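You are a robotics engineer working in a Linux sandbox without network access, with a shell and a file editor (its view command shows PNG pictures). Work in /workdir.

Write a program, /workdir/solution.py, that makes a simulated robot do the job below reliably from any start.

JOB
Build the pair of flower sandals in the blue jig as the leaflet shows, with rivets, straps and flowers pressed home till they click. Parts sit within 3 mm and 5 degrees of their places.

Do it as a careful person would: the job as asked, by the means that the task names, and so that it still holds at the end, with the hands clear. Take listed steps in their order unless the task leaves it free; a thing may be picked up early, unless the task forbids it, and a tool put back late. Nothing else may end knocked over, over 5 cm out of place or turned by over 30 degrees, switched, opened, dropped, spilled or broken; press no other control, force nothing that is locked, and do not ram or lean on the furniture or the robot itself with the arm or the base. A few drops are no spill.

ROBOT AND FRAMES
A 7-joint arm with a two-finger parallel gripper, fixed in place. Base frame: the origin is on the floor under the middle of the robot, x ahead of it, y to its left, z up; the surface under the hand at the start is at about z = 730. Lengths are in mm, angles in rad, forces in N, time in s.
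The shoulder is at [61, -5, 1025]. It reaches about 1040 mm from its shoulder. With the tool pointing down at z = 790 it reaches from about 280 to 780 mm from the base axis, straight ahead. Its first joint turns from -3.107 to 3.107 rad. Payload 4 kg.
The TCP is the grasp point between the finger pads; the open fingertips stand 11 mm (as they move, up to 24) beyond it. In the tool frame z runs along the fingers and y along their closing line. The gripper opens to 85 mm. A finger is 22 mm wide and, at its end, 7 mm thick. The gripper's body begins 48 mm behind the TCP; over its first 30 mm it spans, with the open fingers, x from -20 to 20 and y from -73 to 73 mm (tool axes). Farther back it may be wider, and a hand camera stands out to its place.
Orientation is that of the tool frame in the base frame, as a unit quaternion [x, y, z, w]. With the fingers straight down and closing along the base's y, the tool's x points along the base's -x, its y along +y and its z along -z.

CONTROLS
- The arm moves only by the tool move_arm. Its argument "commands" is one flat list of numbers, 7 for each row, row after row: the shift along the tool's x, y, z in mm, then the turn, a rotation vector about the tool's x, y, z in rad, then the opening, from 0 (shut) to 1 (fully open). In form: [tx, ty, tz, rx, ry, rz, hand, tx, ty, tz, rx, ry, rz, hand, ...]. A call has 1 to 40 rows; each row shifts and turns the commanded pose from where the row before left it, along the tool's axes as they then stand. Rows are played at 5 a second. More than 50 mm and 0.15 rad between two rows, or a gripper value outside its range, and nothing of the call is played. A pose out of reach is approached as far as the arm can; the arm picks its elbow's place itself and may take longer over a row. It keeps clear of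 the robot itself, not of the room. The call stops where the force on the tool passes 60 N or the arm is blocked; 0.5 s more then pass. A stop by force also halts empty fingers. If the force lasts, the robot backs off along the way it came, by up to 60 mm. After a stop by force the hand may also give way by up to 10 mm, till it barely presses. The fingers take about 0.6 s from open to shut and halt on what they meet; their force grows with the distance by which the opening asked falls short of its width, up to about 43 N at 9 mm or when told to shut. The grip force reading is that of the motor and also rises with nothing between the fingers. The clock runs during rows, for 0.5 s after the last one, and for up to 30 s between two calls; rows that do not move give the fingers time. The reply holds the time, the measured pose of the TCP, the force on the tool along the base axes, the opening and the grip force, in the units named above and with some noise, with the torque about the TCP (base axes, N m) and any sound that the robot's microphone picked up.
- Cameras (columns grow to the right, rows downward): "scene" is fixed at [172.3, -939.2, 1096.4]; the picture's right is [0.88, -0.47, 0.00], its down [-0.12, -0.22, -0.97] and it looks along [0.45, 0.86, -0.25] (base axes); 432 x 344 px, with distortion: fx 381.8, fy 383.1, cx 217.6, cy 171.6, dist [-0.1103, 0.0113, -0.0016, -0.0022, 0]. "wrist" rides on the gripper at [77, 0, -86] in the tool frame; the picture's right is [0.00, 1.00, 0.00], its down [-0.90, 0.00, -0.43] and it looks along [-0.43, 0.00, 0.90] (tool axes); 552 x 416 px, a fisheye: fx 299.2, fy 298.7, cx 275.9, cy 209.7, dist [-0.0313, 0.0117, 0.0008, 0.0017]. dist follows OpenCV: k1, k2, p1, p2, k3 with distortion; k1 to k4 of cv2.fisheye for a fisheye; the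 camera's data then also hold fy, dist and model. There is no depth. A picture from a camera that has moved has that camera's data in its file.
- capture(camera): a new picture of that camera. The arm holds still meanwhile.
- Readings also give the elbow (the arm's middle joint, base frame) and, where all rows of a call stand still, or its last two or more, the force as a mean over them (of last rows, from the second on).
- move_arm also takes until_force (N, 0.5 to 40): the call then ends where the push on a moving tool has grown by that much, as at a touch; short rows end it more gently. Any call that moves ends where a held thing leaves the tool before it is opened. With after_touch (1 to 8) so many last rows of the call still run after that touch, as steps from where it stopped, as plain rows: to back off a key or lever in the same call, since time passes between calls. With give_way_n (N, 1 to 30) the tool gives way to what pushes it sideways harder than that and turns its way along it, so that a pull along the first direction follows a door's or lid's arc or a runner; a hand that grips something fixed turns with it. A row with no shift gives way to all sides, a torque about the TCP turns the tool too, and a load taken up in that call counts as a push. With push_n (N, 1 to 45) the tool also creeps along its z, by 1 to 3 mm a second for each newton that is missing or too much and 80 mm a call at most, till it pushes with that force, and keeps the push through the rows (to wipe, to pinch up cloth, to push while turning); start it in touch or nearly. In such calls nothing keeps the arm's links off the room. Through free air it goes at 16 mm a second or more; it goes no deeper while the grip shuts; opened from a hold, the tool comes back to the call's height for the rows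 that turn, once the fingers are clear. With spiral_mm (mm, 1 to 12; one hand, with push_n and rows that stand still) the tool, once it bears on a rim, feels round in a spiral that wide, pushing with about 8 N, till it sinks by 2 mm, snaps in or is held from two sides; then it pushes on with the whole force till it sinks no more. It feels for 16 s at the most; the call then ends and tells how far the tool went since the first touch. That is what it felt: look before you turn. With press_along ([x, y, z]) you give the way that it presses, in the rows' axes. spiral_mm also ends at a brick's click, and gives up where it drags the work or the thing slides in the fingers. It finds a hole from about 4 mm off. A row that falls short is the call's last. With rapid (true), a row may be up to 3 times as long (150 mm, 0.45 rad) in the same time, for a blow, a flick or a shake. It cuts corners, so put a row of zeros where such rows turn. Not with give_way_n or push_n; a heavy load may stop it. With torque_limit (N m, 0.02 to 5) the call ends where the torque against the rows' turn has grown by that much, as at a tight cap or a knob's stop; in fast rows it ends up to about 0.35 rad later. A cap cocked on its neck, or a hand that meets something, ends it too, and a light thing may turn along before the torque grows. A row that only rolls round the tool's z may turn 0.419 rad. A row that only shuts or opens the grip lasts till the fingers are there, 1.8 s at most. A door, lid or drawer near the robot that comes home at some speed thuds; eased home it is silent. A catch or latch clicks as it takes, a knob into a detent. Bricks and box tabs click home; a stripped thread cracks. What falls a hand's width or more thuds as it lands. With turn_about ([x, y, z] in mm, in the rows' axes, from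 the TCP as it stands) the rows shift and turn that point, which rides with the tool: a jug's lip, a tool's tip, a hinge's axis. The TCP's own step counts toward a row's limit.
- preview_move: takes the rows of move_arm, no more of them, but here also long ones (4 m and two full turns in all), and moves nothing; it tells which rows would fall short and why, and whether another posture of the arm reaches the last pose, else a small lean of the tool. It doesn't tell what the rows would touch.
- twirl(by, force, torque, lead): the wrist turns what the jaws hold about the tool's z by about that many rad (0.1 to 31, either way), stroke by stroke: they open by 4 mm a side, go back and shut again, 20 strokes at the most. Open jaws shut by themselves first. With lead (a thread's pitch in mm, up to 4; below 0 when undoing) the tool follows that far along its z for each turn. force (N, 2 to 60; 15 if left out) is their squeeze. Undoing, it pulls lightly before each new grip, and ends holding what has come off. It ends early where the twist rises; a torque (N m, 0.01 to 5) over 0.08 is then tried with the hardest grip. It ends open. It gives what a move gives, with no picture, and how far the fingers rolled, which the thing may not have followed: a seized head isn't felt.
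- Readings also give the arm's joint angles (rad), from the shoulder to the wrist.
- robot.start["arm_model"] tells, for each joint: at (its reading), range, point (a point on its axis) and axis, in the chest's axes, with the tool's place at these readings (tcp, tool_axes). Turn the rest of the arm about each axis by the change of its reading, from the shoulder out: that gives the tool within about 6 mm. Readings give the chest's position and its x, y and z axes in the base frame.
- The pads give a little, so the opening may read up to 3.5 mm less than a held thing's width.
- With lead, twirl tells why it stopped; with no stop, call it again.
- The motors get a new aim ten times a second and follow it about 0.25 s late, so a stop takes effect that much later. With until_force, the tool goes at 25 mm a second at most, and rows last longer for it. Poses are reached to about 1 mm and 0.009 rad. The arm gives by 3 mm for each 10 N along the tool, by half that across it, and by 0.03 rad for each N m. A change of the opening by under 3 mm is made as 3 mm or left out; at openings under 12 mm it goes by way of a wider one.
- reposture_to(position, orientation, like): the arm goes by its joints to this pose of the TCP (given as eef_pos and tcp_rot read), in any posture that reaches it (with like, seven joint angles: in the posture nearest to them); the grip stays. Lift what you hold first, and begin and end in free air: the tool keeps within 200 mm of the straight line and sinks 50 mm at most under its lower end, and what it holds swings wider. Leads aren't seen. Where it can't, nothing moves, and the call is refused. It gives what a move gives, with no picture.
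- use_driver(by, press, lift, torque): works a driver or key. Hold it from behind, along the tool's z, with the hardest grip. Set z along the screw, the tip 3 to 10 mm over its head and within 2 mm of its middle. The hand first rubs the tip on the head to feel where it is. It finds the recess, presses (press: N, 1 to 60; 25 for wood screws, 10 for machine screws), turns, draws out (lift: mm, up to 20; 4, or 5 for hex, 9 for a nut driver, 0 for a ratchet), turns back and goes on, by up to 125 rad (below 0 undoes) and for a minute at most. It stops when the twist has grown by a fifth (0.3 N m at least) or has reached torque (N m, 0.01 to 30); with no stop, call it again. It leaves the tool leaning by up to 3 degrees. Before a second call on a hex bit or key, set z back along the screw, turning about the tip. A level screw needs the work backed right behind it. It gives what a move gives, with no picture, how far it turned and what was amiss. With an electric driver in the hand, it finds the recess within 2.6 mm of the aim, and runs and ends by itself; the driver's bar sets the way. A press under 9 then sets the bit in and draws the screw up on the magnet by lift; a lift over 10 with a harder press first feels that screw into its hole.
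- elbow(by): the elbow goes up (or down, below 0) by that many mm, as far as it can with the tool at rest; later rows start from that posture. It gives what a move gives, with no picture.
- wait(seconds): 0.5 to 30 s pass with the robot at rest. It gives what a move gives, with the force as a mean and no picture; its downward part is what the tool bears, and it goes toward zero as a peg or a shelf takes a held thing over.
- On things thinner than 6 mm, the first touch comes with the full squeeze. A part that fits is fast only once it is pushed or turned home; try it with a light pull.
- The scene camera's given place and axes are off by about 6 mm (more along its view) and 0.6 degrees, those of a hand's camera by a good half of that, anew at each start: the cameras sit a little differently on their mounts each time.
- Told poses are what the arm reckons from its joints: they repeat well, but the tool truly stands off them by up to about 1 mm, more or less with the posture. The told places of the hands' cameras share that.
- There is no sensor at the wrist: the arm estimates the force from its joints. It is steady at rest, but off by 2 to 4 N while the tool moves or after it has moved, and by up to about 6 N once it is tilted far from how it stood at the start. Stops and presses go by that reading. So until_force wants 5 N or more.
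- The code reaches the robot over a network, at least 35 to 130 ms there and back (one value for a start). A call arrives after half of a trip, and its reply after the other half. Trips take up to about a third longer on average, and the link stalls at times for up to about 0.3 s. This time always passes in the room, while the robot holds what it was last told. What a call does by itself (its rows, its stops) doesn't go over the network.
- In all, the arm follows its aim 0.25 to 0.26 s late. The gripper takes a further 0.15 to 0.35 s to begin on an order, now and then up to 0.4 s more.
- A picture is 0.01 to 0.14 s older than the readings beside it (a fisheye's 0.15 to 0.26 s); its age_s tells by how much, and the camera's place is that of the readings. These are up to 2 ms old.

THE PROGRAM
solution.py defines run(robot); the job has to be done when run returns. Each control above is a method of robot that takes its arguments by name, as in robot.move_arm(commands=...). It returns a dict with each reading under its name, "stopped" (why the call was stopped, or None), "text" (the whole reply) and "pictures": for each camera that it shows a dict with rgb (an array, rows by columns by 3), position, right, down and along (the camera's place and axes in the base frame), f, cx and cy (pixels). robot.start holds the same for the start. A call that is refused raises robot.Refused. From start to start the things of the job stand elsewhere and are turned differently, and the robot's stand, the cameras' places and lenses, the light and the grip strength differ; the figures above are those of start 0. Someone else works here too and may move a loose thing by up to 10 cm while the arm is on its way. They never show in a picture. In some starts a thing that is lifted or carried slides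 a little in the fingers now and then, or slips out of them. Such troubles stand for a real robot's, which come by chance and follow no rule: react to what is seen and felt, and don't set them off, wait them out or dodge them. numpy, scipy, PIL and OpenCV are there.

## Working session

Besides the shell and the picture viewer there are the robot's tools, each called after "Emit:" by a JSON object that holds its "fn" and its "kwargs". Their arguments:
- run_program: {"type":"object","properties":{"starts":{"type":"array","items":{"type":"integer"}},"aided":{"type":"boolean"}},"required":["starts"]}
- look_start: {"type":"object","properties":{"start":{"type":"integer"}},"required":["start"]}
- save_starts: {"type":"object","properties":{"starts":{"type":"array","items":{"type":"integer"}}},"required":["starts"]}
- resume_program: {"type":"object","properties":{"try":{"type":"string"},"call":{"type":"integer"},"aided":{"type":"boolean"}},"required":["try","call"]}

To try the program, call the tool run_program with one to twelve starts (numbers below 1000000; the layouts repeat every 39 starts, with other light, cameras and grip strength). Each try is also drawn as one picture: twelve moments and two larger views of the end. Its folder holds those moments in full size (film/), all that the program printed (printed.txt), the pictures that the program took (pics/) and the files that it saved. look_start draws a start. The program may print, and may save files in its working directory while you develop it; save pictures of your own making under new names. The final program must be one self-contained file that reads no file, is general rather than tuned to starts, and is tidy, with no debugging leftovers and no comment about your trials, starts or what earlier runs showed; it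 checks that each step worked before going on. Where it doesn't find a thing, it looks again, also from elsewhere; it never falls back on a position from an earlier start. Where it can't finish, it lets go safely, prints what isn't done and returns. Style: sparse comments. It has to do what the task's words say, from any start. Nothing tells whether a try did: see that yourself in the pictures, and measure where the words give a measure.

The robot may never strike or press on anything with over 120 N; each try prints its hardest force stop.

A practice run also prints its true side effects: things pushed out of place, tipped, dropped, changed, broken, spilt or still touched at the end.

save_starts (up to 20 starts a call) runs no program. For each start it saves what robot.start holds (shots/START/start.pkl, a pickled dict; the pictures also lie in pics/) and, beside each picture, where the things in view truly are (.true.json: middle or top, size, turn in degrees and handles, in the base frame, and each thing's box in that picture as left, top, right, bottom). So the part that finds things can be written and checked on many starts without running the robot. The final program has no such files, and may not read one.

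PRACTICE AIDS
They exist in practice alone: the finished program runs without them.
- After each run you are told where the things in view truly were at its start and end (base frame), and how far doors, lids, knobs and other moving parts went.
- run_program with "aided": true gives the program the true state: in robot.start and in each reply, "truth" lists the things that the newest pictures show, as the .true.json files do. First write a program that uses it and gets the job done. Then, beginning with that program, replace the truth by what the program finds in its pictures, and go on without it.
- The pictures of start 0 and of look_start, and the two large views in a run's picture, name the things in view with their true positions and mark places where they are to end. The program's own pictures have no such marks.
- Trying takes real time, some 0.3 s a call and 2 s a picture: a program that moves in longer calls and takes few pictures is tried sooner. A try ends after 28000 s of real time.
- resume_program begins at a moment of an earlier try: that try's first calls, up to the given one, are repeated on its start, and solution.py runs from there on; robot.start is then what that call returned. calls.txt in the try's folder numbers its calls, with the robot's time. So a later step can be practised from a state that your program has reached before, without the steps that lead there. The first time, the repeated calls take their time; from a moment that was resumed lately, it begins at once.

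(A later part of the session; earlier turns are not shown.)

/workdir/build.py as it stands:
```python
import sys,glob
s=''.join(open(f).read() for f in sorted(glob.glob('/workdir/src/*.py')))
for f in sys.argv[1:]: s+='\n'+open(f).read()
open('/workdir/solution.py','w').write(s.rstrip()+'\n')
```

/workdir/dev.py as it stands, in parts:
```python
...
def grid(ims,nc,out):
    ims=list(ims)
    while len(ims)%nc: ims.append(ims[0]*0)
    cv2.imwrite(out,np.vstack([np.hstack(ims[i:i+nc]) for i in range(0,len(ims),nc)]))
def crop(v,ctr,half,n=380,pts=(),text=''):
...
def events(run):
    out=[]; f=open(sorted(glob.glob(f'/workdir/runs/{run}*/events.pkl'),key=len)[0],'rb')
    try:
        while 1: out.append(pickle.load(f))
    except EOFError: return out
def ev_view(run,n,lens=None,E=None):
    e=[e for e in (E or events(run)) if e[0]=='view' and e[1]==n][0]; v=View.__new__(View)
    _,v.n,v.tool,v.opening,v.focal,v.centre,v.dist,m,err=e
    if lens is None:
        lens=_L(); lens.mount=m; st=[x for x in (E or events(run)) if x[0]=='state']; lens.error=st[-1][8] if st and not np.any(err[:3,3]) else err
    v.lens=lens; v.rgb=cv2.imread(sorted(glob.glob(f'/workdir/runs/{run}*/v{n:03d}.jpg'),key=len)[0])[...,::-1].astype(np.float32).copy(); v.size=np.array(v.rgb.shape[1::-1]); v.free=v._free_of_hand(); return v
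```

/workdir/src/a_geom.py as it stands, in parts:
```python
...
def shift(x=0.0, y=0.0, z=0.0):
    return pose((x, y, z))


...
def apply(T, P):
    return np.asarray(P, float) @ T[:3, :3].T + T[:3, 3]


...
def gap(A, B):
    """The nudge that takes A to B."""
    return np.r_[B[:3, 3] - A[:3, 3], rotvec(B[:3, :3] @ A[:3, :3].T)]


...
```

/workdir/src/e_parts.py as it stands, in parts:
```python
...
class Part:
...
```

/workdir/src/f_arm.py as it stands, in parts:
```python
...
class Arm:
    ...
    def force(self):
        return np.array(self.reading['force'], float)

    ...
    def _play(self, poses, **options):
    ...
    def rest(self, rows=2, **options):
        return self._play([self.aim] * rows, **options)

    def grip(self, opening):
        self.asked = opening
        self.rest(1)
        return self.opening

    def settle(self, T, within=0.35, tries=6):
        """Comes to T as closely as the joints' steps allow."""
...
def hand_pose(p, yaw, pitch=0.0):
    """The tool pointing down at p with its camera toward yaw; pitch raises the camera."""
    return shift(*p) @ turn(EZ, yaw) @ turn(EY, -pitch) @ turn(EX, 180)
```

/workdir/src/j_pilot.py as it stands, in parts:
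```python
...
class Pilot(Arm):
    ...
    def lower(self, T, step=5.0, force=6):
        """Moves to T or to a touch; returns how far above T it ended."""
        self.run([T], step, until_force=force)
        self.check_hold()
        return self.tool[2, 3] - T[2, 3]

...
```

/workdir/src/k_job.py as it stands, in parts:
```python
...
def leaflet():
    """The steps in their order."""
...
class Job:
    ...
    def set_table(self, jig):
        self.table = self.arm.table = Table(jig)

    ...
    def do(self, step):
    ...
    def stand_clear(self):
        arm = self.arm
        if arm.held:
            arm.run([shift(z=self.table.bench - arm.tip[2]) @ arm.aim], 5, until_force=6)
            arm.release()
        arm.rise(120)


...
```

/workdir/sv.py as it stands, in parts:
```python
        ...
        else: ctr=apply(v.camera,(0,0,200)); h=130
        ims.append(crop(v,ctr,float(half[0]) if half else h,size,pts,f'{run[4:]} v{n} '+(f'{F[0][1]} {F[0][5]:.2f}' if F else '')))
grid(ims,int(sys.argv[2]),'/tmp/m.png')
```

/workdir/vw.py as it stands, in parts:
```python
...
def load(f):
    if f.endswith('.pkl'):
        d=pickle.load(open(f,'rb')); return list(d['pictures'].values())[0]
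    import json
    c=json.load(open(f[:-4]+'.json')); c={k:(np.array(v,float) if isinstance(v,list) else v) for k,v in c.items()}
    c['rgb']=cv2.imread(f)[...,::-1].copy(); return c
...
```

```bash
cd /workdir && cut -c1-200 runs/014_start3/log.txt | sed -n 136,330p | grep -v "settle\|work v"
```

```text
 373 c301 == STEP right rivet q [ 0.2  0.8  0.1  1.3 -0.1  1.  -0.1] wall 556
 373 c301  pick ('rivet', 0) final [ 591.8 -120.9  764.1] yaw 30 pitch 1 w16 g8 -> [631.2  10.1 807.5] yaw -1 pitch 0
 380 c307   refit v64 ('rivet', 0) 0.80 [ 591.6 -120.7  739. ] y-0.6 t0.0 moved [-0.5 -0.   1.5] [-0.6  0.7 -0.6]
 383 c309   lower f6 left -0.1  F[-0.5  1.2 -0.2] xy[ 0.3 -0.4] w32.0
 384 c310   grip 16.0 of 15.9 f25 off [-0.  -0.6  0.4] [0.2 0.1 0.2]
 388 c314   held v65 True ['0.47', '0.38', '0.54', '0.41', '0.53', '0.56', '0.37'] share 1.00 [-1.6  0.5 -0.5] [-0.6  9.3  0.4] loose [-1.6  0.5 -0.5] [-0.6  9.3  0.4]
 391 c316   lower f6 left 6.3 STOP F[-0.4  1.8 -0.5] xy[ 0.6 -0.6] w16.0
 394 c320   held v66 True ['0.48', '0.47', '0.64', '0.59', '0.41', '0.47', '0.57'] share 0.94 [-0.2  0.   6.4] [-0.1  1.3 -0. ] loose [-0.2  0.   6.4] [-0.1  1.3 -0. ]
 397 c322   lower f6 left -0.2  F[-0.9  0.  -0.1] xy[ 0.1 -0.2] w16.0
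 400 c326   seated True 0.53/1.00 [ 0.2 -0.5  0.2] [ 0.  -0.9  0. ]
 408 c332   lower f40 left 21.1  F[-10.3   0.1  31.4] xy[1.2 0.1] w0.0
 409 c333   press 40 height 2.1 snapped False
 415 c338   lower f40 left 20.8  F[-9.5  1.6 29.9] xy[ 2.4 -0.1] w0.0
 417 c340   press 50 height 1.8 snapped False
 417 c340  TROUBLE the part did not go home [632.  10. 785.]
 430 c351 stock v68 ('rivet', 0) gone [] new ["('rivet', 0) [643.   8. 785.] t1 0.61"] missing []
 430 c351  pick ('rivet', 0) final [642.8   8.1 805.5] yaw 0 pitch -1 w16 g8 -> [631.4   9.5 805. ] yaw -1 pitch 0
 437 c357   refit v72 ('rivet', 0) 0.76 [642.4   8.5 781.2] y-0.2 t0.0 moved [-0.1  0.   0.1] [-0.7 -0.8 -0.2]
 440 c359   lower f6 left -0.3  F[-0.5  0.2 -0.9] xy[0.2 0. ] w31.7
 441 c360   grip 15.7 of 15.9 f27 off [ 0.   0.  -0.2] [-0.   0.3  0.5]
 444 c364   held v73 True ['0.49', '0.50', '0.51', '0.56', '0.42', '0.46', '0.56'] share 1.00 [ 2.3 -0.4 -3.8] [ -0.4 -29.6  -0.6] loose [ 2.3 -0.4 -3.8] [ -0.4 -29.6  -0.6]
 444 c364  PUT BACK
 449 c366   lower f6 left 8.2 STOP F[-0.9  0.9 -0.2] xy[ 0.1 -0.2] w15.7
 451 c368  pick ('rivet', 0) final [ 609.9 -104.8  763.2] yaw 90 pitch 0 w16 g8 -> [631.1   9.4 805. ] yaw -1 pitch 0
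 459 c374   refit v75 ('rivet', 0) 0.80 [ 605.8 -105.7  737.9] y-1.9 t0.0 moved [-4.  -0.9 -0.9] [-0.   0.  -1.9]
 462 c376   lower f6 left 0.2  F[-0.9  2.7  1.7] xy[0.3 0.3] w32.0
 463 c377   grip 15.7 of 15.9 f24 off [-0.  -0.5  0.8] [0.  0.2 0.2]
 469 c381   held v76 True ['0.53', '0.49', '0.53', '0.56', '0.48', '0.50', '0.56'] share 1.00 [ 0.1  0.3 -0. ] [-0.  -0.2  0. ] loose [ 2.1 -0.  -4.5] [ -0.2 -28.   -0.4]
 472 c383   lower f6 left 2.4  F[-1.1  0.8  3.3] xy[ 0.4 -0.1] w15.7
 475 c387   seated True 0.69/1.00 [0.2 0.3 2. ] [0.1 1.5 0. ]
 478 c391       ! move_arm ['heard: snap']
 480 c391   lower f40 left 18.8  F[-10.4   1.1  28.8] xy[-0.1 -0.2] w0.0
 481 c392   press 40 height -0.2 snapped True
 481 c392 == STEP left rivet q [-0.   0.8 -0.1  1.3  0.   1.  -0.1] wall 771
 481 c392  pick ('rivet', 0) final [593.7 263.9 763.7] yaw 60 pitch 1 w16 g8 -> [703.6 102.3 802.1] yaw -1 pitch 0
 489 c398   refit v79 ('rivet', 0) 0.84 [593.8 264.3 739.5] y-1.1 t0.0 moved [-0.2  0.1  1.2] [-0.7  0.6 -1.1]
 491 c400   lower f6 left 0.4  F[-1.1  1.8 -1.2] xy[-1.  -0.8] w32.0
 493 c401   grip 16.0 of 15.9 f24 off [1.1 0.5 0.8] [-0.2  0.1  0.4]
 497 c405   held v80 True ['0.53', '0.53', '0.53', '0.35', '0.44', '0.52', '0.52'] share 1.00 [ 0.4 -0.5  0.3] [ 0.  -0.1  0.1] loose [-0.7 -0.5  1.9] [ 0.3 -1.7  0.2]
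 502 c409   lower f6 left 3.1  F[-0.5  0.7  5.9] xy[ 0.8 -0.3] w16.0
 505 c413   seated True 0.60/1.00 [-0.1  0.1  0.8] [-0.3 -1.4  0.1]
 509 c418       ! move_arm ['heard: snap']
 511 c418   lower f40 left 18.4  F[-9.4 -0.5 23.5] xy[0.9 0.2] w0.0
 512 c419   press 40 height -0.6 snapped True
 512 c419 == STEP right rivet q [ 0.1  1.  -0.1  0.9  0.1  1.2 -0.2] wall 830
 512 c419  pick ('rivet', 0) final [500.6 191.5 763.9] yaw 30 pitch 1 w16 g8 -> [705.3   9.1 803.6] yaw -1 pitch 0
 519 c425   refit v83 ('rivet', 0) 0.70 [500.4 191.  738.2] y2.8 t0.0 moved [-0.4 -0.6  0.9] [-0.3  0.5  2.8]
 522 c427   lower f6 left -0.2  F[-2.3  1.1  1. ] xy[-0.7  0.1] w32.0
 523 c428   grip 16.0 of 15.9 f24 off [-0.4  0.4 -0. ] [ 0.1 -0.1 -0. ]
 528 c432   held v84 True ['0.56', '0.58', '0.58', '0.57', '0.61', '0.50', '0.58'] share 1.00 [ 0.2 -0.5  0.1] [-0.  -0.2  0.1] loose [-3.5 -0.7  3.3] [ 0.2 25.4 -0.6]
 531 c435   lower f6 left 2.7  F[-1.9  1.8  3. ] xy[ 0.1 -0.4] w16.0
 534 c439   seated True 0.65/1.00 [-0.2  0.4  1.1] [-0.1 -1.1  0.1]
 538 c443       ! move_arm ['heard: snap']
 540 c443   lower f40 left 19.0  F[-14.4   0.9  26.1] xy[0.7 0.1] w0.0
 541 c444   press 40 height -0.0 snapped True
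 541 c444 == STEP left heel strap q [-0.   1.  -0.1  0.9  0.   1.2 -0. ] wall 885
 541 c444  pick ('heel strap', 0) stage [679.8 416.3 771.4] yaw -79 pitch -29 w39 g8 -> [629.8 255.2 771.9] yaw 90 pitch -30
 550 c450   refit v87 ('heel strap', 0) 0.64 [681.9 409.6 742.4] y-78.7 t49.9 moved [ 0.6  0.8 -0.3] [1.  0.4 0.4]
 553 c452   lower f8 left -0.4  F[ 0.1  0.3 -1.2] xy[0.9 0.8] w54.7
 554 c453   grip 38.1 of 38.6 f21 off [1.  1.2 0.4] [-0.2  0.2 -0. ]
 562 c457   held v88 True ['0.66', '0.66'] share 0.99 [ 0.3 -1.5  0.1] [-0.8 -0.1 -0.4] loose [ 0.3 -1.5  0.1] [-0.8 -0.1 -0.4]
 565 c459   lower f8 left 7.4 STOP F[-1.8  0.6  1.3] xy[0.3 0.5] w38.1
 567 c461  pick ('heel strap', 0) final [630.1 233.5 772.5] yaw 90 pitch 40 w39 g8 -> [638.5 103.5 810. ] yaw -0 pitch -10
 574 c467   refit v90 ('heel strap', 0) 0.75 [630.  263.5 742.9] y89.3 t50.0 moved [-0.3  0.6 -0.1] [ 0.  -0.  -0.5]
 577 c469   lower f8 left -0.7  F[ 0.6 -1.2 -1.6] xy[ 0.2 -0.4] w56.0
 579 c470   grip 37.8 of 38.6 f20 off [ 0.6 -0.1  0.1] [-0.2  0.  -0.2]
 585 c474   held v91 True ['0.62', '0.62', '0.63', '0.63', '0.62', '0.63', '0.63'] share 1.00 [ 0.2 -0.1  0.1] [-0.3  0.9 -0.6] loose [ 0.2 -0.1  0.1] [-0.3  0.9 -0.6]
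 590 c478   lower f6 left 2.7 STOP F[-2.   0.4  1.6] xy[0.6 0.3] w37.8
 593 c482   seated True 0.68/0.89 [0.3 0.3 1.4] [-0.2 -0.2  0.2]
 598 c487       ! move_arm ['heard: snap']
 600 c487   lower f40 left 18.0  F[-10.2  -0.9  28.2] xy[0.7 0.4] w29.4
 601 c488   press 40 height -1.0 snapped True
 601 c488 == STEP right heel strap q [ 0.3  0.8  0.2  1.3 -0.2  1.1 -0.1] wall 986
 601 c488  pick ('heel strap', 0) stage [ 694.5 -308.4  775.9] yaw 38 pitch 9 w39 g8 -> [ 644.5 -121.5  775.9] yaw -120 pitch 10
 610 c494   refit v94 ('heel strap', 0) 0.78 [ 684.5 -316.1  742.8] y-141.7 t50.0 moved [ 0.6  0.5 -0.5] [ 0.5 -1.  -0.1]
 613 c496   lower f6 left 0.5  F[-0.6  1.5 -1.1] xy[-1.7 -0.6] w55.0
 615 c497   grip 37.8 of 38.6 f22 off [1.2 0.1 0.8] [-0.2  0.4 -0.2]
 622 c501   held v95 True ['0.73', '0.72'] share 0.98 [ 0.8 -0.1  0.7] [-0.4  0.3  0.2] loose [ 0.8 -0.1  0.7] [-0.4  0.3  0.2]
 624 c503   lower f6 left 7.4 STOP F[-0.5  1.1  0.8] xy[-1.   0.7] w37.8
 627 c505  pick ('heel strap', 0) final [ 635.1 -135.3  772.5] yaw 60 pitch 40 w39 g8 -> [638.7   9.9 810.5] yaw -0 pitch -10
 636 c511   refit v97 ('heel strap', 0) 0.75 [ 650. -109.  743.] y59.9 t50.0 moved [0.1 0.8 0. ] [ 0. -0.  0.]
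 640 c513   lower f8 left -0.2  F[-0.8 -0.2  0.4] xy[0.3 0.6] w56.0
 641 c514   grip 38.1 of 38.6 f20 off [-0.4  0.3 -0.4] [-0.4  0.1 -0.3]
 646 c518   held v98 True ['0.64', '0.64', '0.64', '0.64', '0.64', '0.64', '0.64'] share 1.00 [ 0.2 -0.3  0.3] [-0.2  0.4 -0.4] loose [ 0.2 -0.3  0.3] [-0.2  0.4 -0.4]
 653 c524   lower f6 left 2.7  F[-0.2  0.   3.8] xy[0.5 0.2] w38.1
 656 c528   seated True 0.75/0.89 [0.6 0.2 1.6] [-0.3  0.1  0.2]
 662 c534       ! move_arm ['heard: snap']
 664 c534   lower f40 left 17.5  F[-11.9  -0.9  29.9] xy[-0.   0.2] w29.4
 665 c535   press 40 height -1.5 snapped True
 665 c535 == STEP left instep strap q [ 0.1  0.8  0.2  1.3 -0.1  1.1  0.1] wall 1087
 665 c535  pick ('instep strap', 0) stage [421.5 303.4 767. ] yaw -125 pitch -27 w38 g8 -> [614.1 263.9 760.1] yaw -60 pitch 60
 679 c541   refit v101 ('instep strap', 0) 0.65 [434.1 319.5 745.4] y54.0 t85.9 moved [ 0.8 -0.3  0.9] [-0.7  0.9  0. ]
 682 c543   lower f8 left -0.9  F[-0.7 -0.3 -1.4] xy[-0.6  0. ] w53.1
 684 c544   grip 37.8 of 37.6 f25 off [-0.5  0.3 -0.5] [-0.1 -0.1  0. ]
 696 c549       ! reposture_to []
 703 c552   held v102 True ['0.56', '0.56', '0.54', '0.54', '0.56', '0.37', '0.56'] share 1.00 [ 0.3 -0.4  0.7] [-0.2 -0.4 -0.3] loose [ 0.3 -0.4  0.7] [-0.2 -0.4 -0.3]
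 706 c554   lower f8 left 8.0 STOP F[-2.3  3.7  5.4] xy[0.4 0.6] w37.8
 709 c556  pick ('instep strap', 0) final [625.1 246.  769. ] yaw 120 pitch 0 w38 g8 -> [664.8 105.4 798.8] yaw -1 pitch 0
 718 c562   refit v104 ('instep strap', 0) 0.52 [623.9 247.3 739. ] y120.3 t0.1 moved [-1.2  1.3  0.2] [-0.1 -0.   0.3]
 722 c564   lower f6 left -0.6  F[-0.5  0.8  0.2] xy[-0.5  0.1] w52.8
 723 c565   grip 37.8 of 37.6 f24 off [-0.1  0.5 -0.4] [-0.2 -0.2  0.2]
 729 c569   held v105 True ['0.54', '0.54', '0.47', '0.39', '0.50', '0.37', '0.41'] share 1.00 [-0.3 -0.7  0.6] [ 0.  -1.1 -0.1] loose [-0.3 -0.7  0.6] [ 0.  -1.1 -0.1]
 738 c577   lower f6 left 2.6 STOP F[-0.8  1.5  1.7] xy[-0.1 -0.2] w37.8
 741 c581   seated True 0.67/0.88 [0.6 0.1 3.1] [-0.3  1.4 -0. ]
 748 c587   lower f40 left 19.6  F[-9.3  1.2 26.7] xy[1.7 0.3] w0.0
 750 c588   press 40 height 0.6 snapped False
 754 c592   lower f40 left 19.5  F[-7.6 -0.2 27.2] xy[2.  0.6] w0.0
 757 c594   press 50 height 0.5 snapped False
 757 c594  TROUBLE the part did not go home [665. 106. 792.]
 768 c605 stock v107 ('instep strap', 0) gone [] new ["('instep strap', 0) [666. 105. 794.] t1 0.51"] missing []
 768 c605  pick ('instep strap', 0) final [662.6 105.3 802.1] yaw 0 pitch 9 w38 g8 -> [661.4 105.6 799.8] yaw -1 pitch 10
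 784 c611   refit v111 ('instep strap', 0) 0.61 [666.4 105.7 770.8] y-1.1 t0.0 moved [ 0.6  0.1 -0.4] [-0.6 -1.2 -1.4]
 787 c613   lower f6 left -1.5  F[-2.6 -0.1 -0.4] xy[ 0.4 -0.1] w53.1
 788 c614   grip 37.8 of 37.6 f24 off [-0.7 -0.3 -0.3] [-0.2  0.1 -0.1]
 792 c618   held v112 True ['0.55', '0.55', '0.51', '0.50', '0.35', '0.44', '0.38'] share 1.00 [-0.1  0.2  0.6] [-0.4 -1.2 -0.2] loose [-0.1  0.2  0.6] [-0.4 -1.2 -0.2]
 797 c622   lower f6 left 2.7  F[-3.9  1.7  3.6] xy[0.1 0.1] w37.8
 800 c626   seated True 0.69/0.89 [ 0.4 -0.1  2.7] [0.1 0.8 0.5]
 807 c631   lower f40 left 19.6  F[-8.8  0.9 26.9] xy[1.2 0.9] w0.0
 808 c632   press 40 height 0.6 snapped False
 813 c636   lower f40 left 19.0  F[-9.1  0.1 24.8] xy[1.8 0.9] w0.0
 813 c637       ! move_arm ['heard: pop']
 814 c638       ! move_arm ['heard: snap, snap']
 815 c638   press 50 height -0.0 snapped True
 815 c638 == STEP right instep strap q [ 0.1  0.9 -0.3  1.1  0.2  1.2 -0.3] wall 1353
 815 c638  pick ('instep strap', 0) stage [ 436.  -281.5  763.9] yaw 50 pitch -37 w38 g8 -> [ 616.  -139.8  762.5] yaw 60 pitch 50
 825 c644   refit v115 ('instep strap', 0) 0.66 [ 421.4 -299.6  744.9] y-137.1 t86.0 moved [-0.2 -0.6  0. ] [ 0.1 -0.7  0.5]
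 828 c646   lower f8 left -0.7  F[-2.4  0.8  0.6] xy[0.3 0.3] w53.8
 830 c647   grip 38.1 of 37.6 f25 off [-0.8  0.2  0.6] [ 0.   0.1 -0.1]
 835 c651   held v116 True ['0.53', '0.58', '0.59', '0.57', '0.55', '0.32', '0.30'] share 1.00 [ 3.4 -0.4  2.3] [1.2 5.8 1.6] loose [ 3.4 -0.4  2.3] [1.2 5.8 1.6]
 838 c653   lower f8 left 8.0 STOP F[-2.  -0.3 -0.9] xy[ 0. -0.] w38.1
 841 c655  pick ('instep strap', 0) final [ 624.8 -124.7  769. ] yaw -120 pitch -0 w38 g8 -> [665.4   8.1 799.4] yaw -0 pitch 0
 850 c661   refit v118 ('instep strap', 0) 0.65 [ 622.7 -129.1  739.4] y-120.0 t0.1 moved [-2.1 -4.5  0.7] [ 0.1 -0.   0.1]
 853 c663   lower f6 left -0.8  F[-1.7  0.   0.1] xy[0.2 0.7] w53.1
 854 c664   grip 37.8 of 37.6 f24 off [ 0.4  0.  -0.3] [-0.1 -0.5 -0. ]
 861 c668   held v119 True ['0.54', '0.54', '0.46', '0.42', '0.54', '0.39', '0.39'] share 1.00 [-0.2 -0.2  0.4] [-0.  -1.1 -0.1] loose [-0.2 -0.2  0.4] [-0.  -1.1 -0.1]
 869 c676   lower f6 left 2.9  F[-1.6  2.1  4.2] xy[0.1 0.2] w37.8
 872 c680   seated True 0.68/0.88 [1.1 0.5 3.9] [-0.6 -0.2 -0.2]
 880 c686   lower f40 left 19.8  F[-6.9  0.2 27.5] xy[1.8 0.3] w0.0
 881 c687   press 40 height 0.8 snapped False
 886 c691   lower f40 left 19.6  F[-7.2 -0.3 29.1] xy[ 1.2 -0.1] w0.0
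 886 c692       ! move_arm ['heard: snap']
 888 c693   press 50 height 0.6 snapped True
 888 c693 == STEP left toe strap q [-0.1  0.9 -0.1  1.1  0.1  1.2 -0.1] wall 1484
 888 c693  pick ('toe strap', 0) stage [541.8 171.2 764.8] yaw 28 pitch 36 w49 g8 -> [499.6 214.2 761. ] yaw 150 pitch -50
 897 c699   refit v122 ('toe strap', 0) 0.70 [560.9 181.2 746.9] y28.2 t85.9 moved [0.4 0.4 1.3] [0.3 0.1 0.6]
 900 c701   lower f8 left 0.2  F[-0.4  1.8  0.7] xy[0.3 0.8] w65.3
 902 c702   grip 49.3 of 49.1 f25 off [-0.3  0.6 -0.2] [ 0.1  0.2 -0.1]
 909 c706   held v123 True ['0.76', '0.76'] share 1.00 [-0.1 -0.8  0.9] [-0.2 -0.6 -0.7] loose [-0.1 -0.8  0.9] [-0.2 -0.6 -0.7]
 912 c708   lower f8 left 7.9 STOP F[-1.8  3.3  2.3] xy[-0.6  1.4] w49.3
 914 c710  pick ('toe strap', 0) final [514.2 206.8 766.5] yaw 150 pitch 0 w49 g8 -> [700.7 101.3 796.4] yaw -1 pitch 0
 920 c716   refit v125 ('toe strap', 0) 0.68 [513.7 206.8 738.4] y149.8 t0.1 moved [-0.6  0.  -0.3] [-0.  -0.1 -0.2]
 923 c718   lower f6 left -0.5  F[-1.2  1.8 -0.2] xy[-0.1 -1.1] w64.3
```

```bash
cd /workdir && cat > hv.py <<'EOF'
# python3 hv.py size ncols half run:n,n..  crops around the TCP tip, bare
from dev import *
size=int(sys.argv[1]); half=float(sys.argv[3]); ims=[]
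for a in sys.argv[4:]:
    run,ns=a.split(':'); run=run.replace('_','_start'); E=events(run)
    for n in map(int,ns.split(',')):
        v=ev_view(run,n,None,E); ims.append(crop(v,apply(v.tool,(0,0,20)),half,size,[],f'{run[4:]} v{n}'))
grid(ims,int(sys.argv[2]),'/tmp/m.png')
EOF
python3 hv.py 330 4 24 014_3:61,65,66,73,76,80,84,53
```

```text
(no output)
```

View /tmp/m.png

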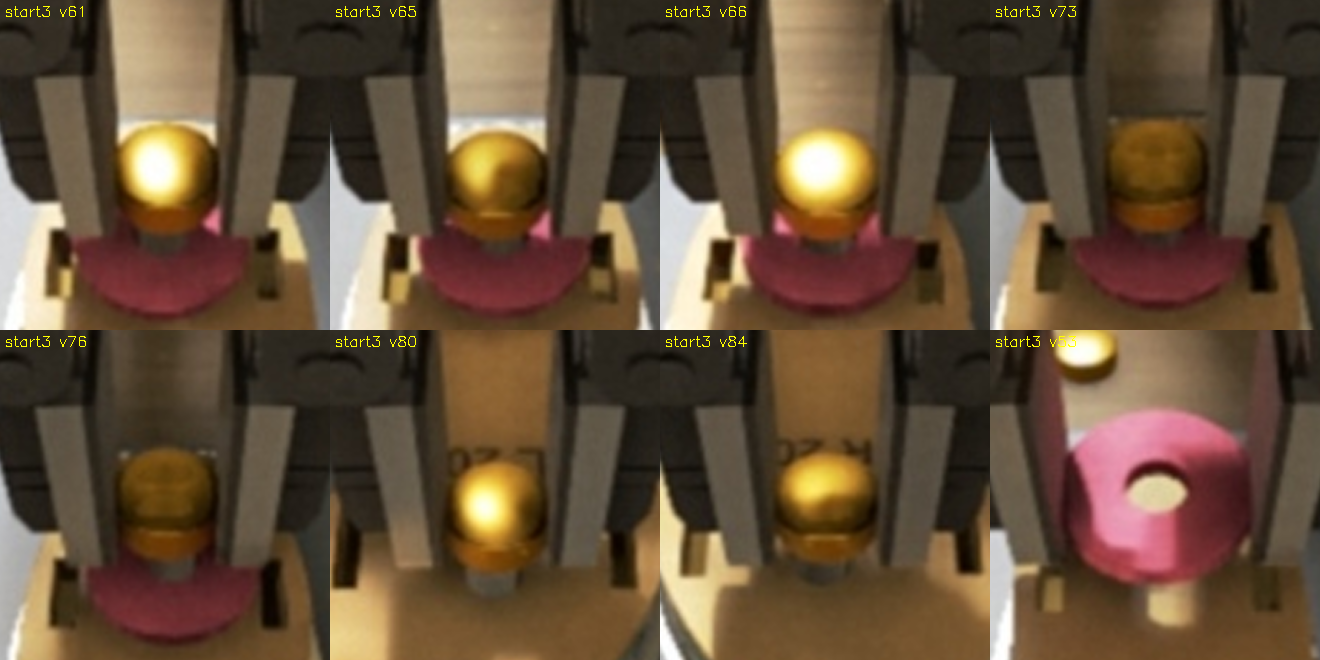

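```bash
cd /workdir && python3 hv.py 440 3 75 014_3:17,21,27,41,45,37
```

```text
(no output)
```

View /tmp/m.png

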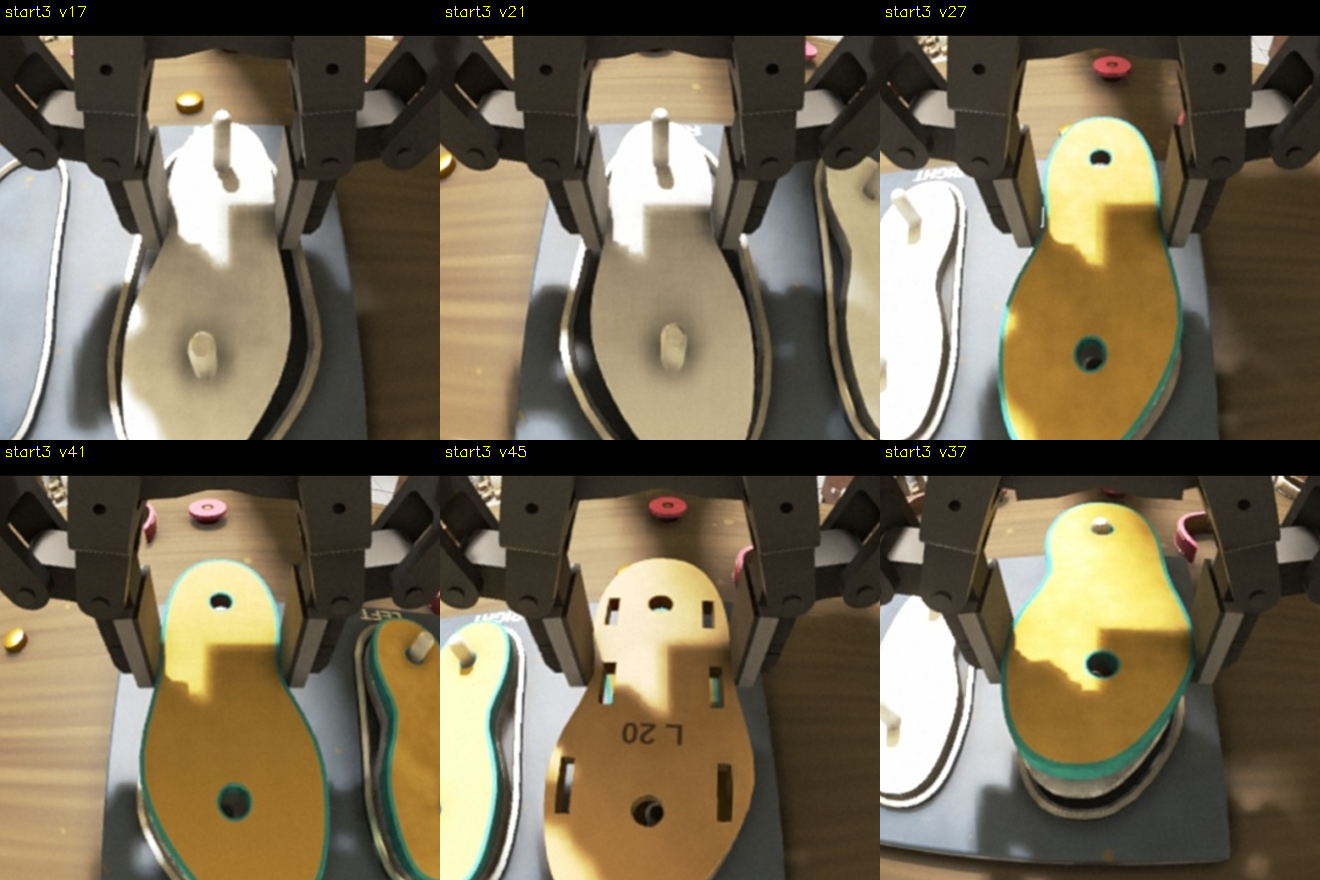

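```bash
cd /workdir && cat > mkres.py <<'EOF'
# python3 mkres.py run call  -> res.py: restore(job) gives the state logged at or before that call
import sys,pickle,base64,glob
f=open(f'/workdir/runs/{sys.argv[1]}/events.pkl','rb'); E=[]
try:
    while 1: E.append(pickle.load(f))
except EOFError: pass
S=[e for e in E if e[0]=='state' and e[1]<=int(sys.argv[2])][-1]
import numpy as np
def plain(x):
    if isinstance(x,np.ndarray): return x.tolist()
    if isinstance(x,(list,tuple)): return type(x)(plain(y) for y in x)
    if isinstance(x,dict): return {k:plain(v) for k,v in x.items()}
    return x
print('state at call',S[1],'fitted',len(S[5]))
open('/workdir/res.py','w').write(f'_ST = {plain(S)!r}\n'+'''
def restore(robot):
    job = Job(robot); _, _, origin, jig, loose, fitted, built, mount, error = _ST
    job.arm.lens.mount, job.arm.lens.error = np.array(mount), np.array(error)
    job.set_table(shift(*origin)); job.table.jig = np.array(jig)
    job.table.loose = [Part(k, np.array(T), 0.8) for k, T in loose]; job.table.fitted = [Part(k, np.array(T)) for k, T in fitted]
    job.built = {k: job.table.fitted[i] for k, i in built.items()}
    return job
def go_on(robot, count=99):
    job = restore(robot); steps = leaflet()[len(job.table.fitted):][:count]
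    try:
        while steps:
            job.do(steps[0]); steps.pop(0)
    except (GiveUp, Trouble) as why: print('Stopped', why)
    job.stand_clear()
''')
EOF
python3 mkres.py 014_start3 581
cat > xp1.py <<'EOF'
MODE='plain'
def custom(robot):
    job = restore(robot); arm = job.arm
    seat = job.seat(leaflet()[14]); p = apply(seat, (0, 0, 46.3))
    arm.grip(0); arm.grip(0)
    tool = hand_pose(p, 0) @ shift(z=-24)
    arm.run([shift(z=25) @ tool]); arm.settle(shift(z=8) @ tool)
    arm.lower(shift(z=-3) @ tool, 3, 6); arm.rest(3); F0 = arm.force
    def show(tag): print(tag, 'aim', (arm.aim - tool)[:3, 3], 'at', (arm.tool - tool)[:3, 3], np.degrees(gap(tool, arm.tool)[3:]), 'F', arm.force, 'M', np.round(np.array(arm.reading['moment']) * 100), arm.reading['stopped'], [l for l in arm.reading['text'].split('\n') if 'heard' in l])
    show('touch')
    for k in range(11):
        T = shift(z=-3) @ arm.aim
        if MODE == 'null': T = shift(*0.2 * (arm.force - F0)[:2], 0) @ T
        arm._play([T, T, T]); show(k)
        if arm.force[2] > 50 or arm.reading['stopped']: break
    arm.run([shift(z=25) @ tool], 15); show('up')
EOF
python3 build.py dbg.py res.py xp1.py; sed -n 578,584p runs/014_start3/calls.txt | cut -c1-200
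```

```text
state at call 535 fitted 14
578 738.8 s move_arm
579 740.2 s move_arm
580 741.0 s move_arm
581 741.1 s capture
582 742.6 s move_arm
583 744.1 s move_arm
584 745.0 s move_arm
```

Emit:
{"fn": "resume_program", "kwargs": {"try": "014_start3", "call": 581}}

```text
start 3: the program ran to its end; ended at 768 s after 23 calls; force stops 0; side effects: none; picture: runs/015_start3/film.png
truly, at the start (base frame, mm): left outsole middle [685.0, 225.0, 755.0], turned -90.0 degrees; left midsole middle [685.0, 325.0, 743.0], turned -90.0 degrees; left footbed middle [466.0, 418.0, 743.0], turned -175.0 degrees; heel cushion middle [470.0, 110.0, 749.0], turned -90.0 degrees; right outsole middle [685.0, -115.0, 755.0], turned -90.0 degrees; right midsole middle [685.0, -215.0, 743.0], turned -90.0 degrees; right footbed middle [599.0, -399.0, 741.0], turned 77.0 degrees; heel cushion middle [470.0, 0.0, 749.0], turned -90.0 degrees; sole rivet middle [549.0, 84.0, 743.0], turned -130.0 degrees; sole rivet middle [501.0, 191.0, 743.0], turned -89.0 degrees; toe strap middle [545.0, 172.0, 748.0], turned -62.0 degrees; flower button middle [547.0, 308.0, 745.0], turned -155.0 degrees; instep strap middle [420.0, 301.0, 747.0], turned -35.0 degrees; heel strap middle [677.0, 431.0, 747.0], turned -169.0 degrees; sole rivet middle [594.0, 264.0, 743.0], turned -152.0 degrees; sole rivet middle [592.0, -121.0, 743.0], turned 132.0 degrees
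truly, at the end (base frame, mm): left outsole middle [672.0, 102.0, 769.0], turned -91.0 degrees; left midsole middle [673.0, 102.0, 765.0], turned -91.0 degrees; left footbed middle [673.0, 103.0, 773.0], turned -91.0 degrees; heel cushion middle [632.0, 103.0, 779.0], turned -31.0 degrees; right outsole middle [672.0, 9.0, 769.0], turned -90.0 degrees; right midsole middle [672.0, 9.0, 765.0], turned -90.0 degrees; right footbed middle [672.0, 9.0, 773.0], turned -90.0 degrees; heel cushion middle [631.0, 9.0, 779.0], turned -120.0 degrees; sole rivet middle [632.0, 103.0, 785.0], turned 169.0 degrees; sole rivet middle [705.0, 8.0, 781.0], turned -122.0 degrees; toe strap middle [545.0, 172.0, 748.0], turned -62.0 degrees; flower button middle [547.0, 308.0, 745.0], turned -155.0 degrees; instep strap middle [666.0, 105.0, 792.0], turned -91.0 degrees; heel strap middle [625.0, 104.0, 789.0], turned -91.0 degrees; sole rivet middle [706.0, 102.0, 781.0], turned 149.0 degrees; sole rivet middle [631.0, 9.0, 785.0], turned 13.0 degrees
touch aim [0.1 0.5 1.7] at [0.1 0.5 1.7] [ 0.  -0.1 -0.1] F [-0.3  1.9  0.2] M [-36.   0.  11.] None []
0 aim [ 0.1  0.5 -1.3] at [0.2 0.5 1.5] [ 0.  -0.2 -0.1] F [-1.4  1.6  4.2] M [-37.   3.  10.] None []
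1 aim [ 0.1  0.5 -4.3] at [0.2 0.4 1.5] [ 0.  -0.3 -0.1] F [-1.4  1.8  8.2] M [-33.   9.  10.] None []
2 aim [ 0.1  0.5 -7.3] at [0.6 0.6 1.4] [-0.1 -0.2 -0.2] F [-3.9  0.8 12.6] M [-37.  17.   4.] None []
3 aim [  0.1   0.5 -10.3] at [0.7 0.4 1.1] [ 0.  -0.3 -0.2] F [-4.4  0.9 16.7] M [-35.  21.   3.] None []
4 aim [  0.1   0.5 -13.3] at [1.  0.5 1.1] [ 0.  -0.3 -0.2] F [-5.8  0.6 20.8] M [-36.  28.   1.] None []
5 aim [  0.1   0.5 -16.3] at [1.1 0.8 1. ] [-0.1 -0.3 -0.3] F [-6.4 -0.3 25. ] M [-39.  33.   1.] None []
6 aim [  0.1   0.5 -19.3] at [1.8 1.2 0.8] [-0.1 -0.5 -0.3] F [-7.1 -0.4 28.8] M [-31.  43.   0.] None []
7 aim [  0.1   0.5 -22.3] at [2.2 1.5 0.7] [ 0.  -0.6 -0.3] F [-6.8  0.5 31.2] M [-34.  43.   1.] None []
8 aim [  0.1   0.5 -25.3] at [ 1.4  0.8 -0.2] [-0.1 -0.5 -0.2] F [-8.5 -1.  34. ] M [-38.  51.   6.] None ['heard: snap']
9 aim [  0.1   0.5 -28.3] at [ 1.4  0.7 -0.2] [-0.1 -0.6 -0.2] F [-10.1  -1.6  37.9] M [-35.  54.   7.] None []
10 aim [  0.1   0.5 -31.3] at [ 1.5  0.8 -0.2] [-0.1 -0.6 -0.2] F [-11.7  -1.8  42.3] M [-39.  59.   7.] None []
up aim [ 0.  0. 25.] at [ 0.2 -0.4 24.9] [ 0.  -0.1 -0.1] F [-1.2  0.2 -1. ] M [ -2. -19.   6.] None []
fitted 14 t 768 wall 1128 []
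```

```bash
cd /workdir && sed -i "s/^MODE='plain'/MODE='null'/; s/shift(\*0.2 \*/shift(*0.45 */" xp1.py && python3 build.py dbg.py res.py xp1.py
```

```text
(no output)
```

Emit:
{"fn": "resume_program", "kwargs": {"try": "014_start3", "call": 581}}

```text
start 3: the program ran to its end; ended at 769 s after 24 calls; force stops 0; side effects: none; picture: runs/016_start3/film.png
truly, at the start (base frame, mm): left outsole middle [685.0, 225.0, 755.0], turned -90.0 degrees; left midsole middle [685.0, 325.0, 743.0], turned -90.0 degrees; left footbed middle [466.0, 418.0, 743.0], turned -175.0 degrees; heel cushion middle [470.0, 110.0, 749.0], turned -90.0 degrees; right outsole middle [685.0, -115.0, 755.0], turned -90.0 degrees; right midsole middle [685.0, -215.0, 743.0], turned -90.0 degrees; right footbed middle [599.0, -399.0, 741.0], turned 77.0 degrees; heel cushion middle [470.0, 0.0, 749.0], turned -90.0 degrees; sole rivet middle [549.0, 84.0, 743.0], turned -130.0 degrees; sole rivet middle [501.0, 191.0, 743.0], turned -89.0 degrees; toe strap middle [545.0, 172.0, 748.0], turned -62.0 degrees; flower button middle [547.0, 308.0, 745.0], turned -155.0 degrees; instep strap middle [420.0, 301.0, 747.0], turned -35.0 degrees; heel strap middle [677.0, 431.0, 747.0], turned -169.0 degrees; sole rivet middle [594.0, 264.0, 743.0], turned -152.0 degrees; sole rivet middle [592.0, -121.0, 743.0], turned 132.0 degrees
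truly, at the end (base frame, mm): left outsole middle [672.0, 102.0, 769.0], turned -91.0 degrees; left midsole middle [672.0, 102.0, 765.0], turned -91.0 degrees; left footbed middle [672.0, 103.0, 773.0], turned -91.0 degrees; heel cushion middle [631.0, 103.0, 779.0], turned -31.0 degrees; right outsole middle [672.0, 9.0, 769.0], turned -90.0 degrees; right midsole middle [672.0, 9.0, 765.0], turned -90.0 degrees; right footbed middle [672.0, 9.0, 773.0], turned -90.0 degrees; heel cushion middle [631.0, 9.0, 779.0], turned -120.0 degrees; sole rivet middle [632.0, 103.0, 785.0], turned 169.0 degrees; sole rivet middle [705.0, 8.0, 781.0], turned -122.0 degrees; toe strap middle [545.0, 172.0, 748.0], turned -62.0 degrees; flower button middle [547.0, 308.0, 745.0], turned -155.0 degrees; instep strap middle [666.0, 105.0, 792.0], turned -91.0 degrees; heel strap middle [625.0, 104.0, 789.0], turned -91.0 degrees; sole rivet middle [706.0, 102.0, 781.0], turned 149.0 degrees; sole rivet middle [631.0, 9.0, 785.0], turned 13.0 degrees
touch aim [0.5 0.3 1.6] at [-0.5 -0.1  1.7] [0. 0. 0.] F [-1.4  0.2  0.6] M [ -3. -27.   5.] None []
0 aim [ 0.5  0.3 -1.4] at [ 0.4 -0.3  1.3] [ 0.  -0.1  0. ] F [-2.2 -0.2  4.7] M [ -1. -25.   6.] None []
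1 aim [ 0.1  0.1 -4.4] at [ 0.6 -0.3  1.2] [ 0.1 -0.3  0.1] F [-2.4  0.4  8.6] M [ -6. -20.   6.] None []
2 aim [-0.3  0.2 -7.4] at [ 0.6 -0.1  1.2] [ 0.  -0.3  0. ] F [-3.1 -0.5 12.8] M [ -7. -16.   7.] None []
3 aim [ -1.1  -0.1 -10.4] at [0.6 0.  1.1] [ 0.1 -0.5  0. ] F [-2.8 -0.1 16.4] M [ -9. -12.   6.] None []
4 aim [ -1.7  -0.2 -13.4] at [ 0.5 -0.1  1. ] [ 0.1 -0.6  0.1] F [-2.6  0.1 20.3] M [-5. -6.  7.] None []
5 aim [ -2.3  -0.3 -16.4] at [0.5 0.2 0.9] [ 0.1 -0.8  0. ] F [-3.2 -0.7 24.1] M [-4. -4.  6.] None []
6 aim [ -3.1  -0.7 -19.4] at [0.4 0.5 0.9] [ 0.2 -0.9  0. ] F [-3.7 -0.6 28.2] M [-6.  1.  5.] None []
7 aim [ -4.1  -1.  -22.4] at [0.3 0.5 0.8] [ 0.2 -1.1  0. ] F [-3.9 -0.4 30.3] M [-4. -1.  5.] None []
8 aim [ -5.3  -1.3 -25.4] at [-0.   0.4 -0. ] [ 0.2 -1.1  0. ] F [-3.3 -0.4 33.7] M [-1. 14.  9.] None ['heard: snap']
9 aim [ -6.1  -1.6 -28.4] at [-0.2  0.3 -0. ] [ 0.3 -1.4  0. ] F [-2.3 -0.3 38.4] M [-1. 12.  8.] None []
10 aim [ -6.5  -1.8 -31.4] at [-0.1  0.3 -0.1] [ 0.3 -1.4  0. ] F [-3.  -0.4 41.1] M [-2. 19.  8.] None []
up aim [ 0.  0. 25.] at [-0.9  0.2 24.4] [0.  0.  0.1] F [-0.5 -0.1 -0.3] M [ -9. -14.   5.] None []
fitted 14 t 769 wall 127 []
```

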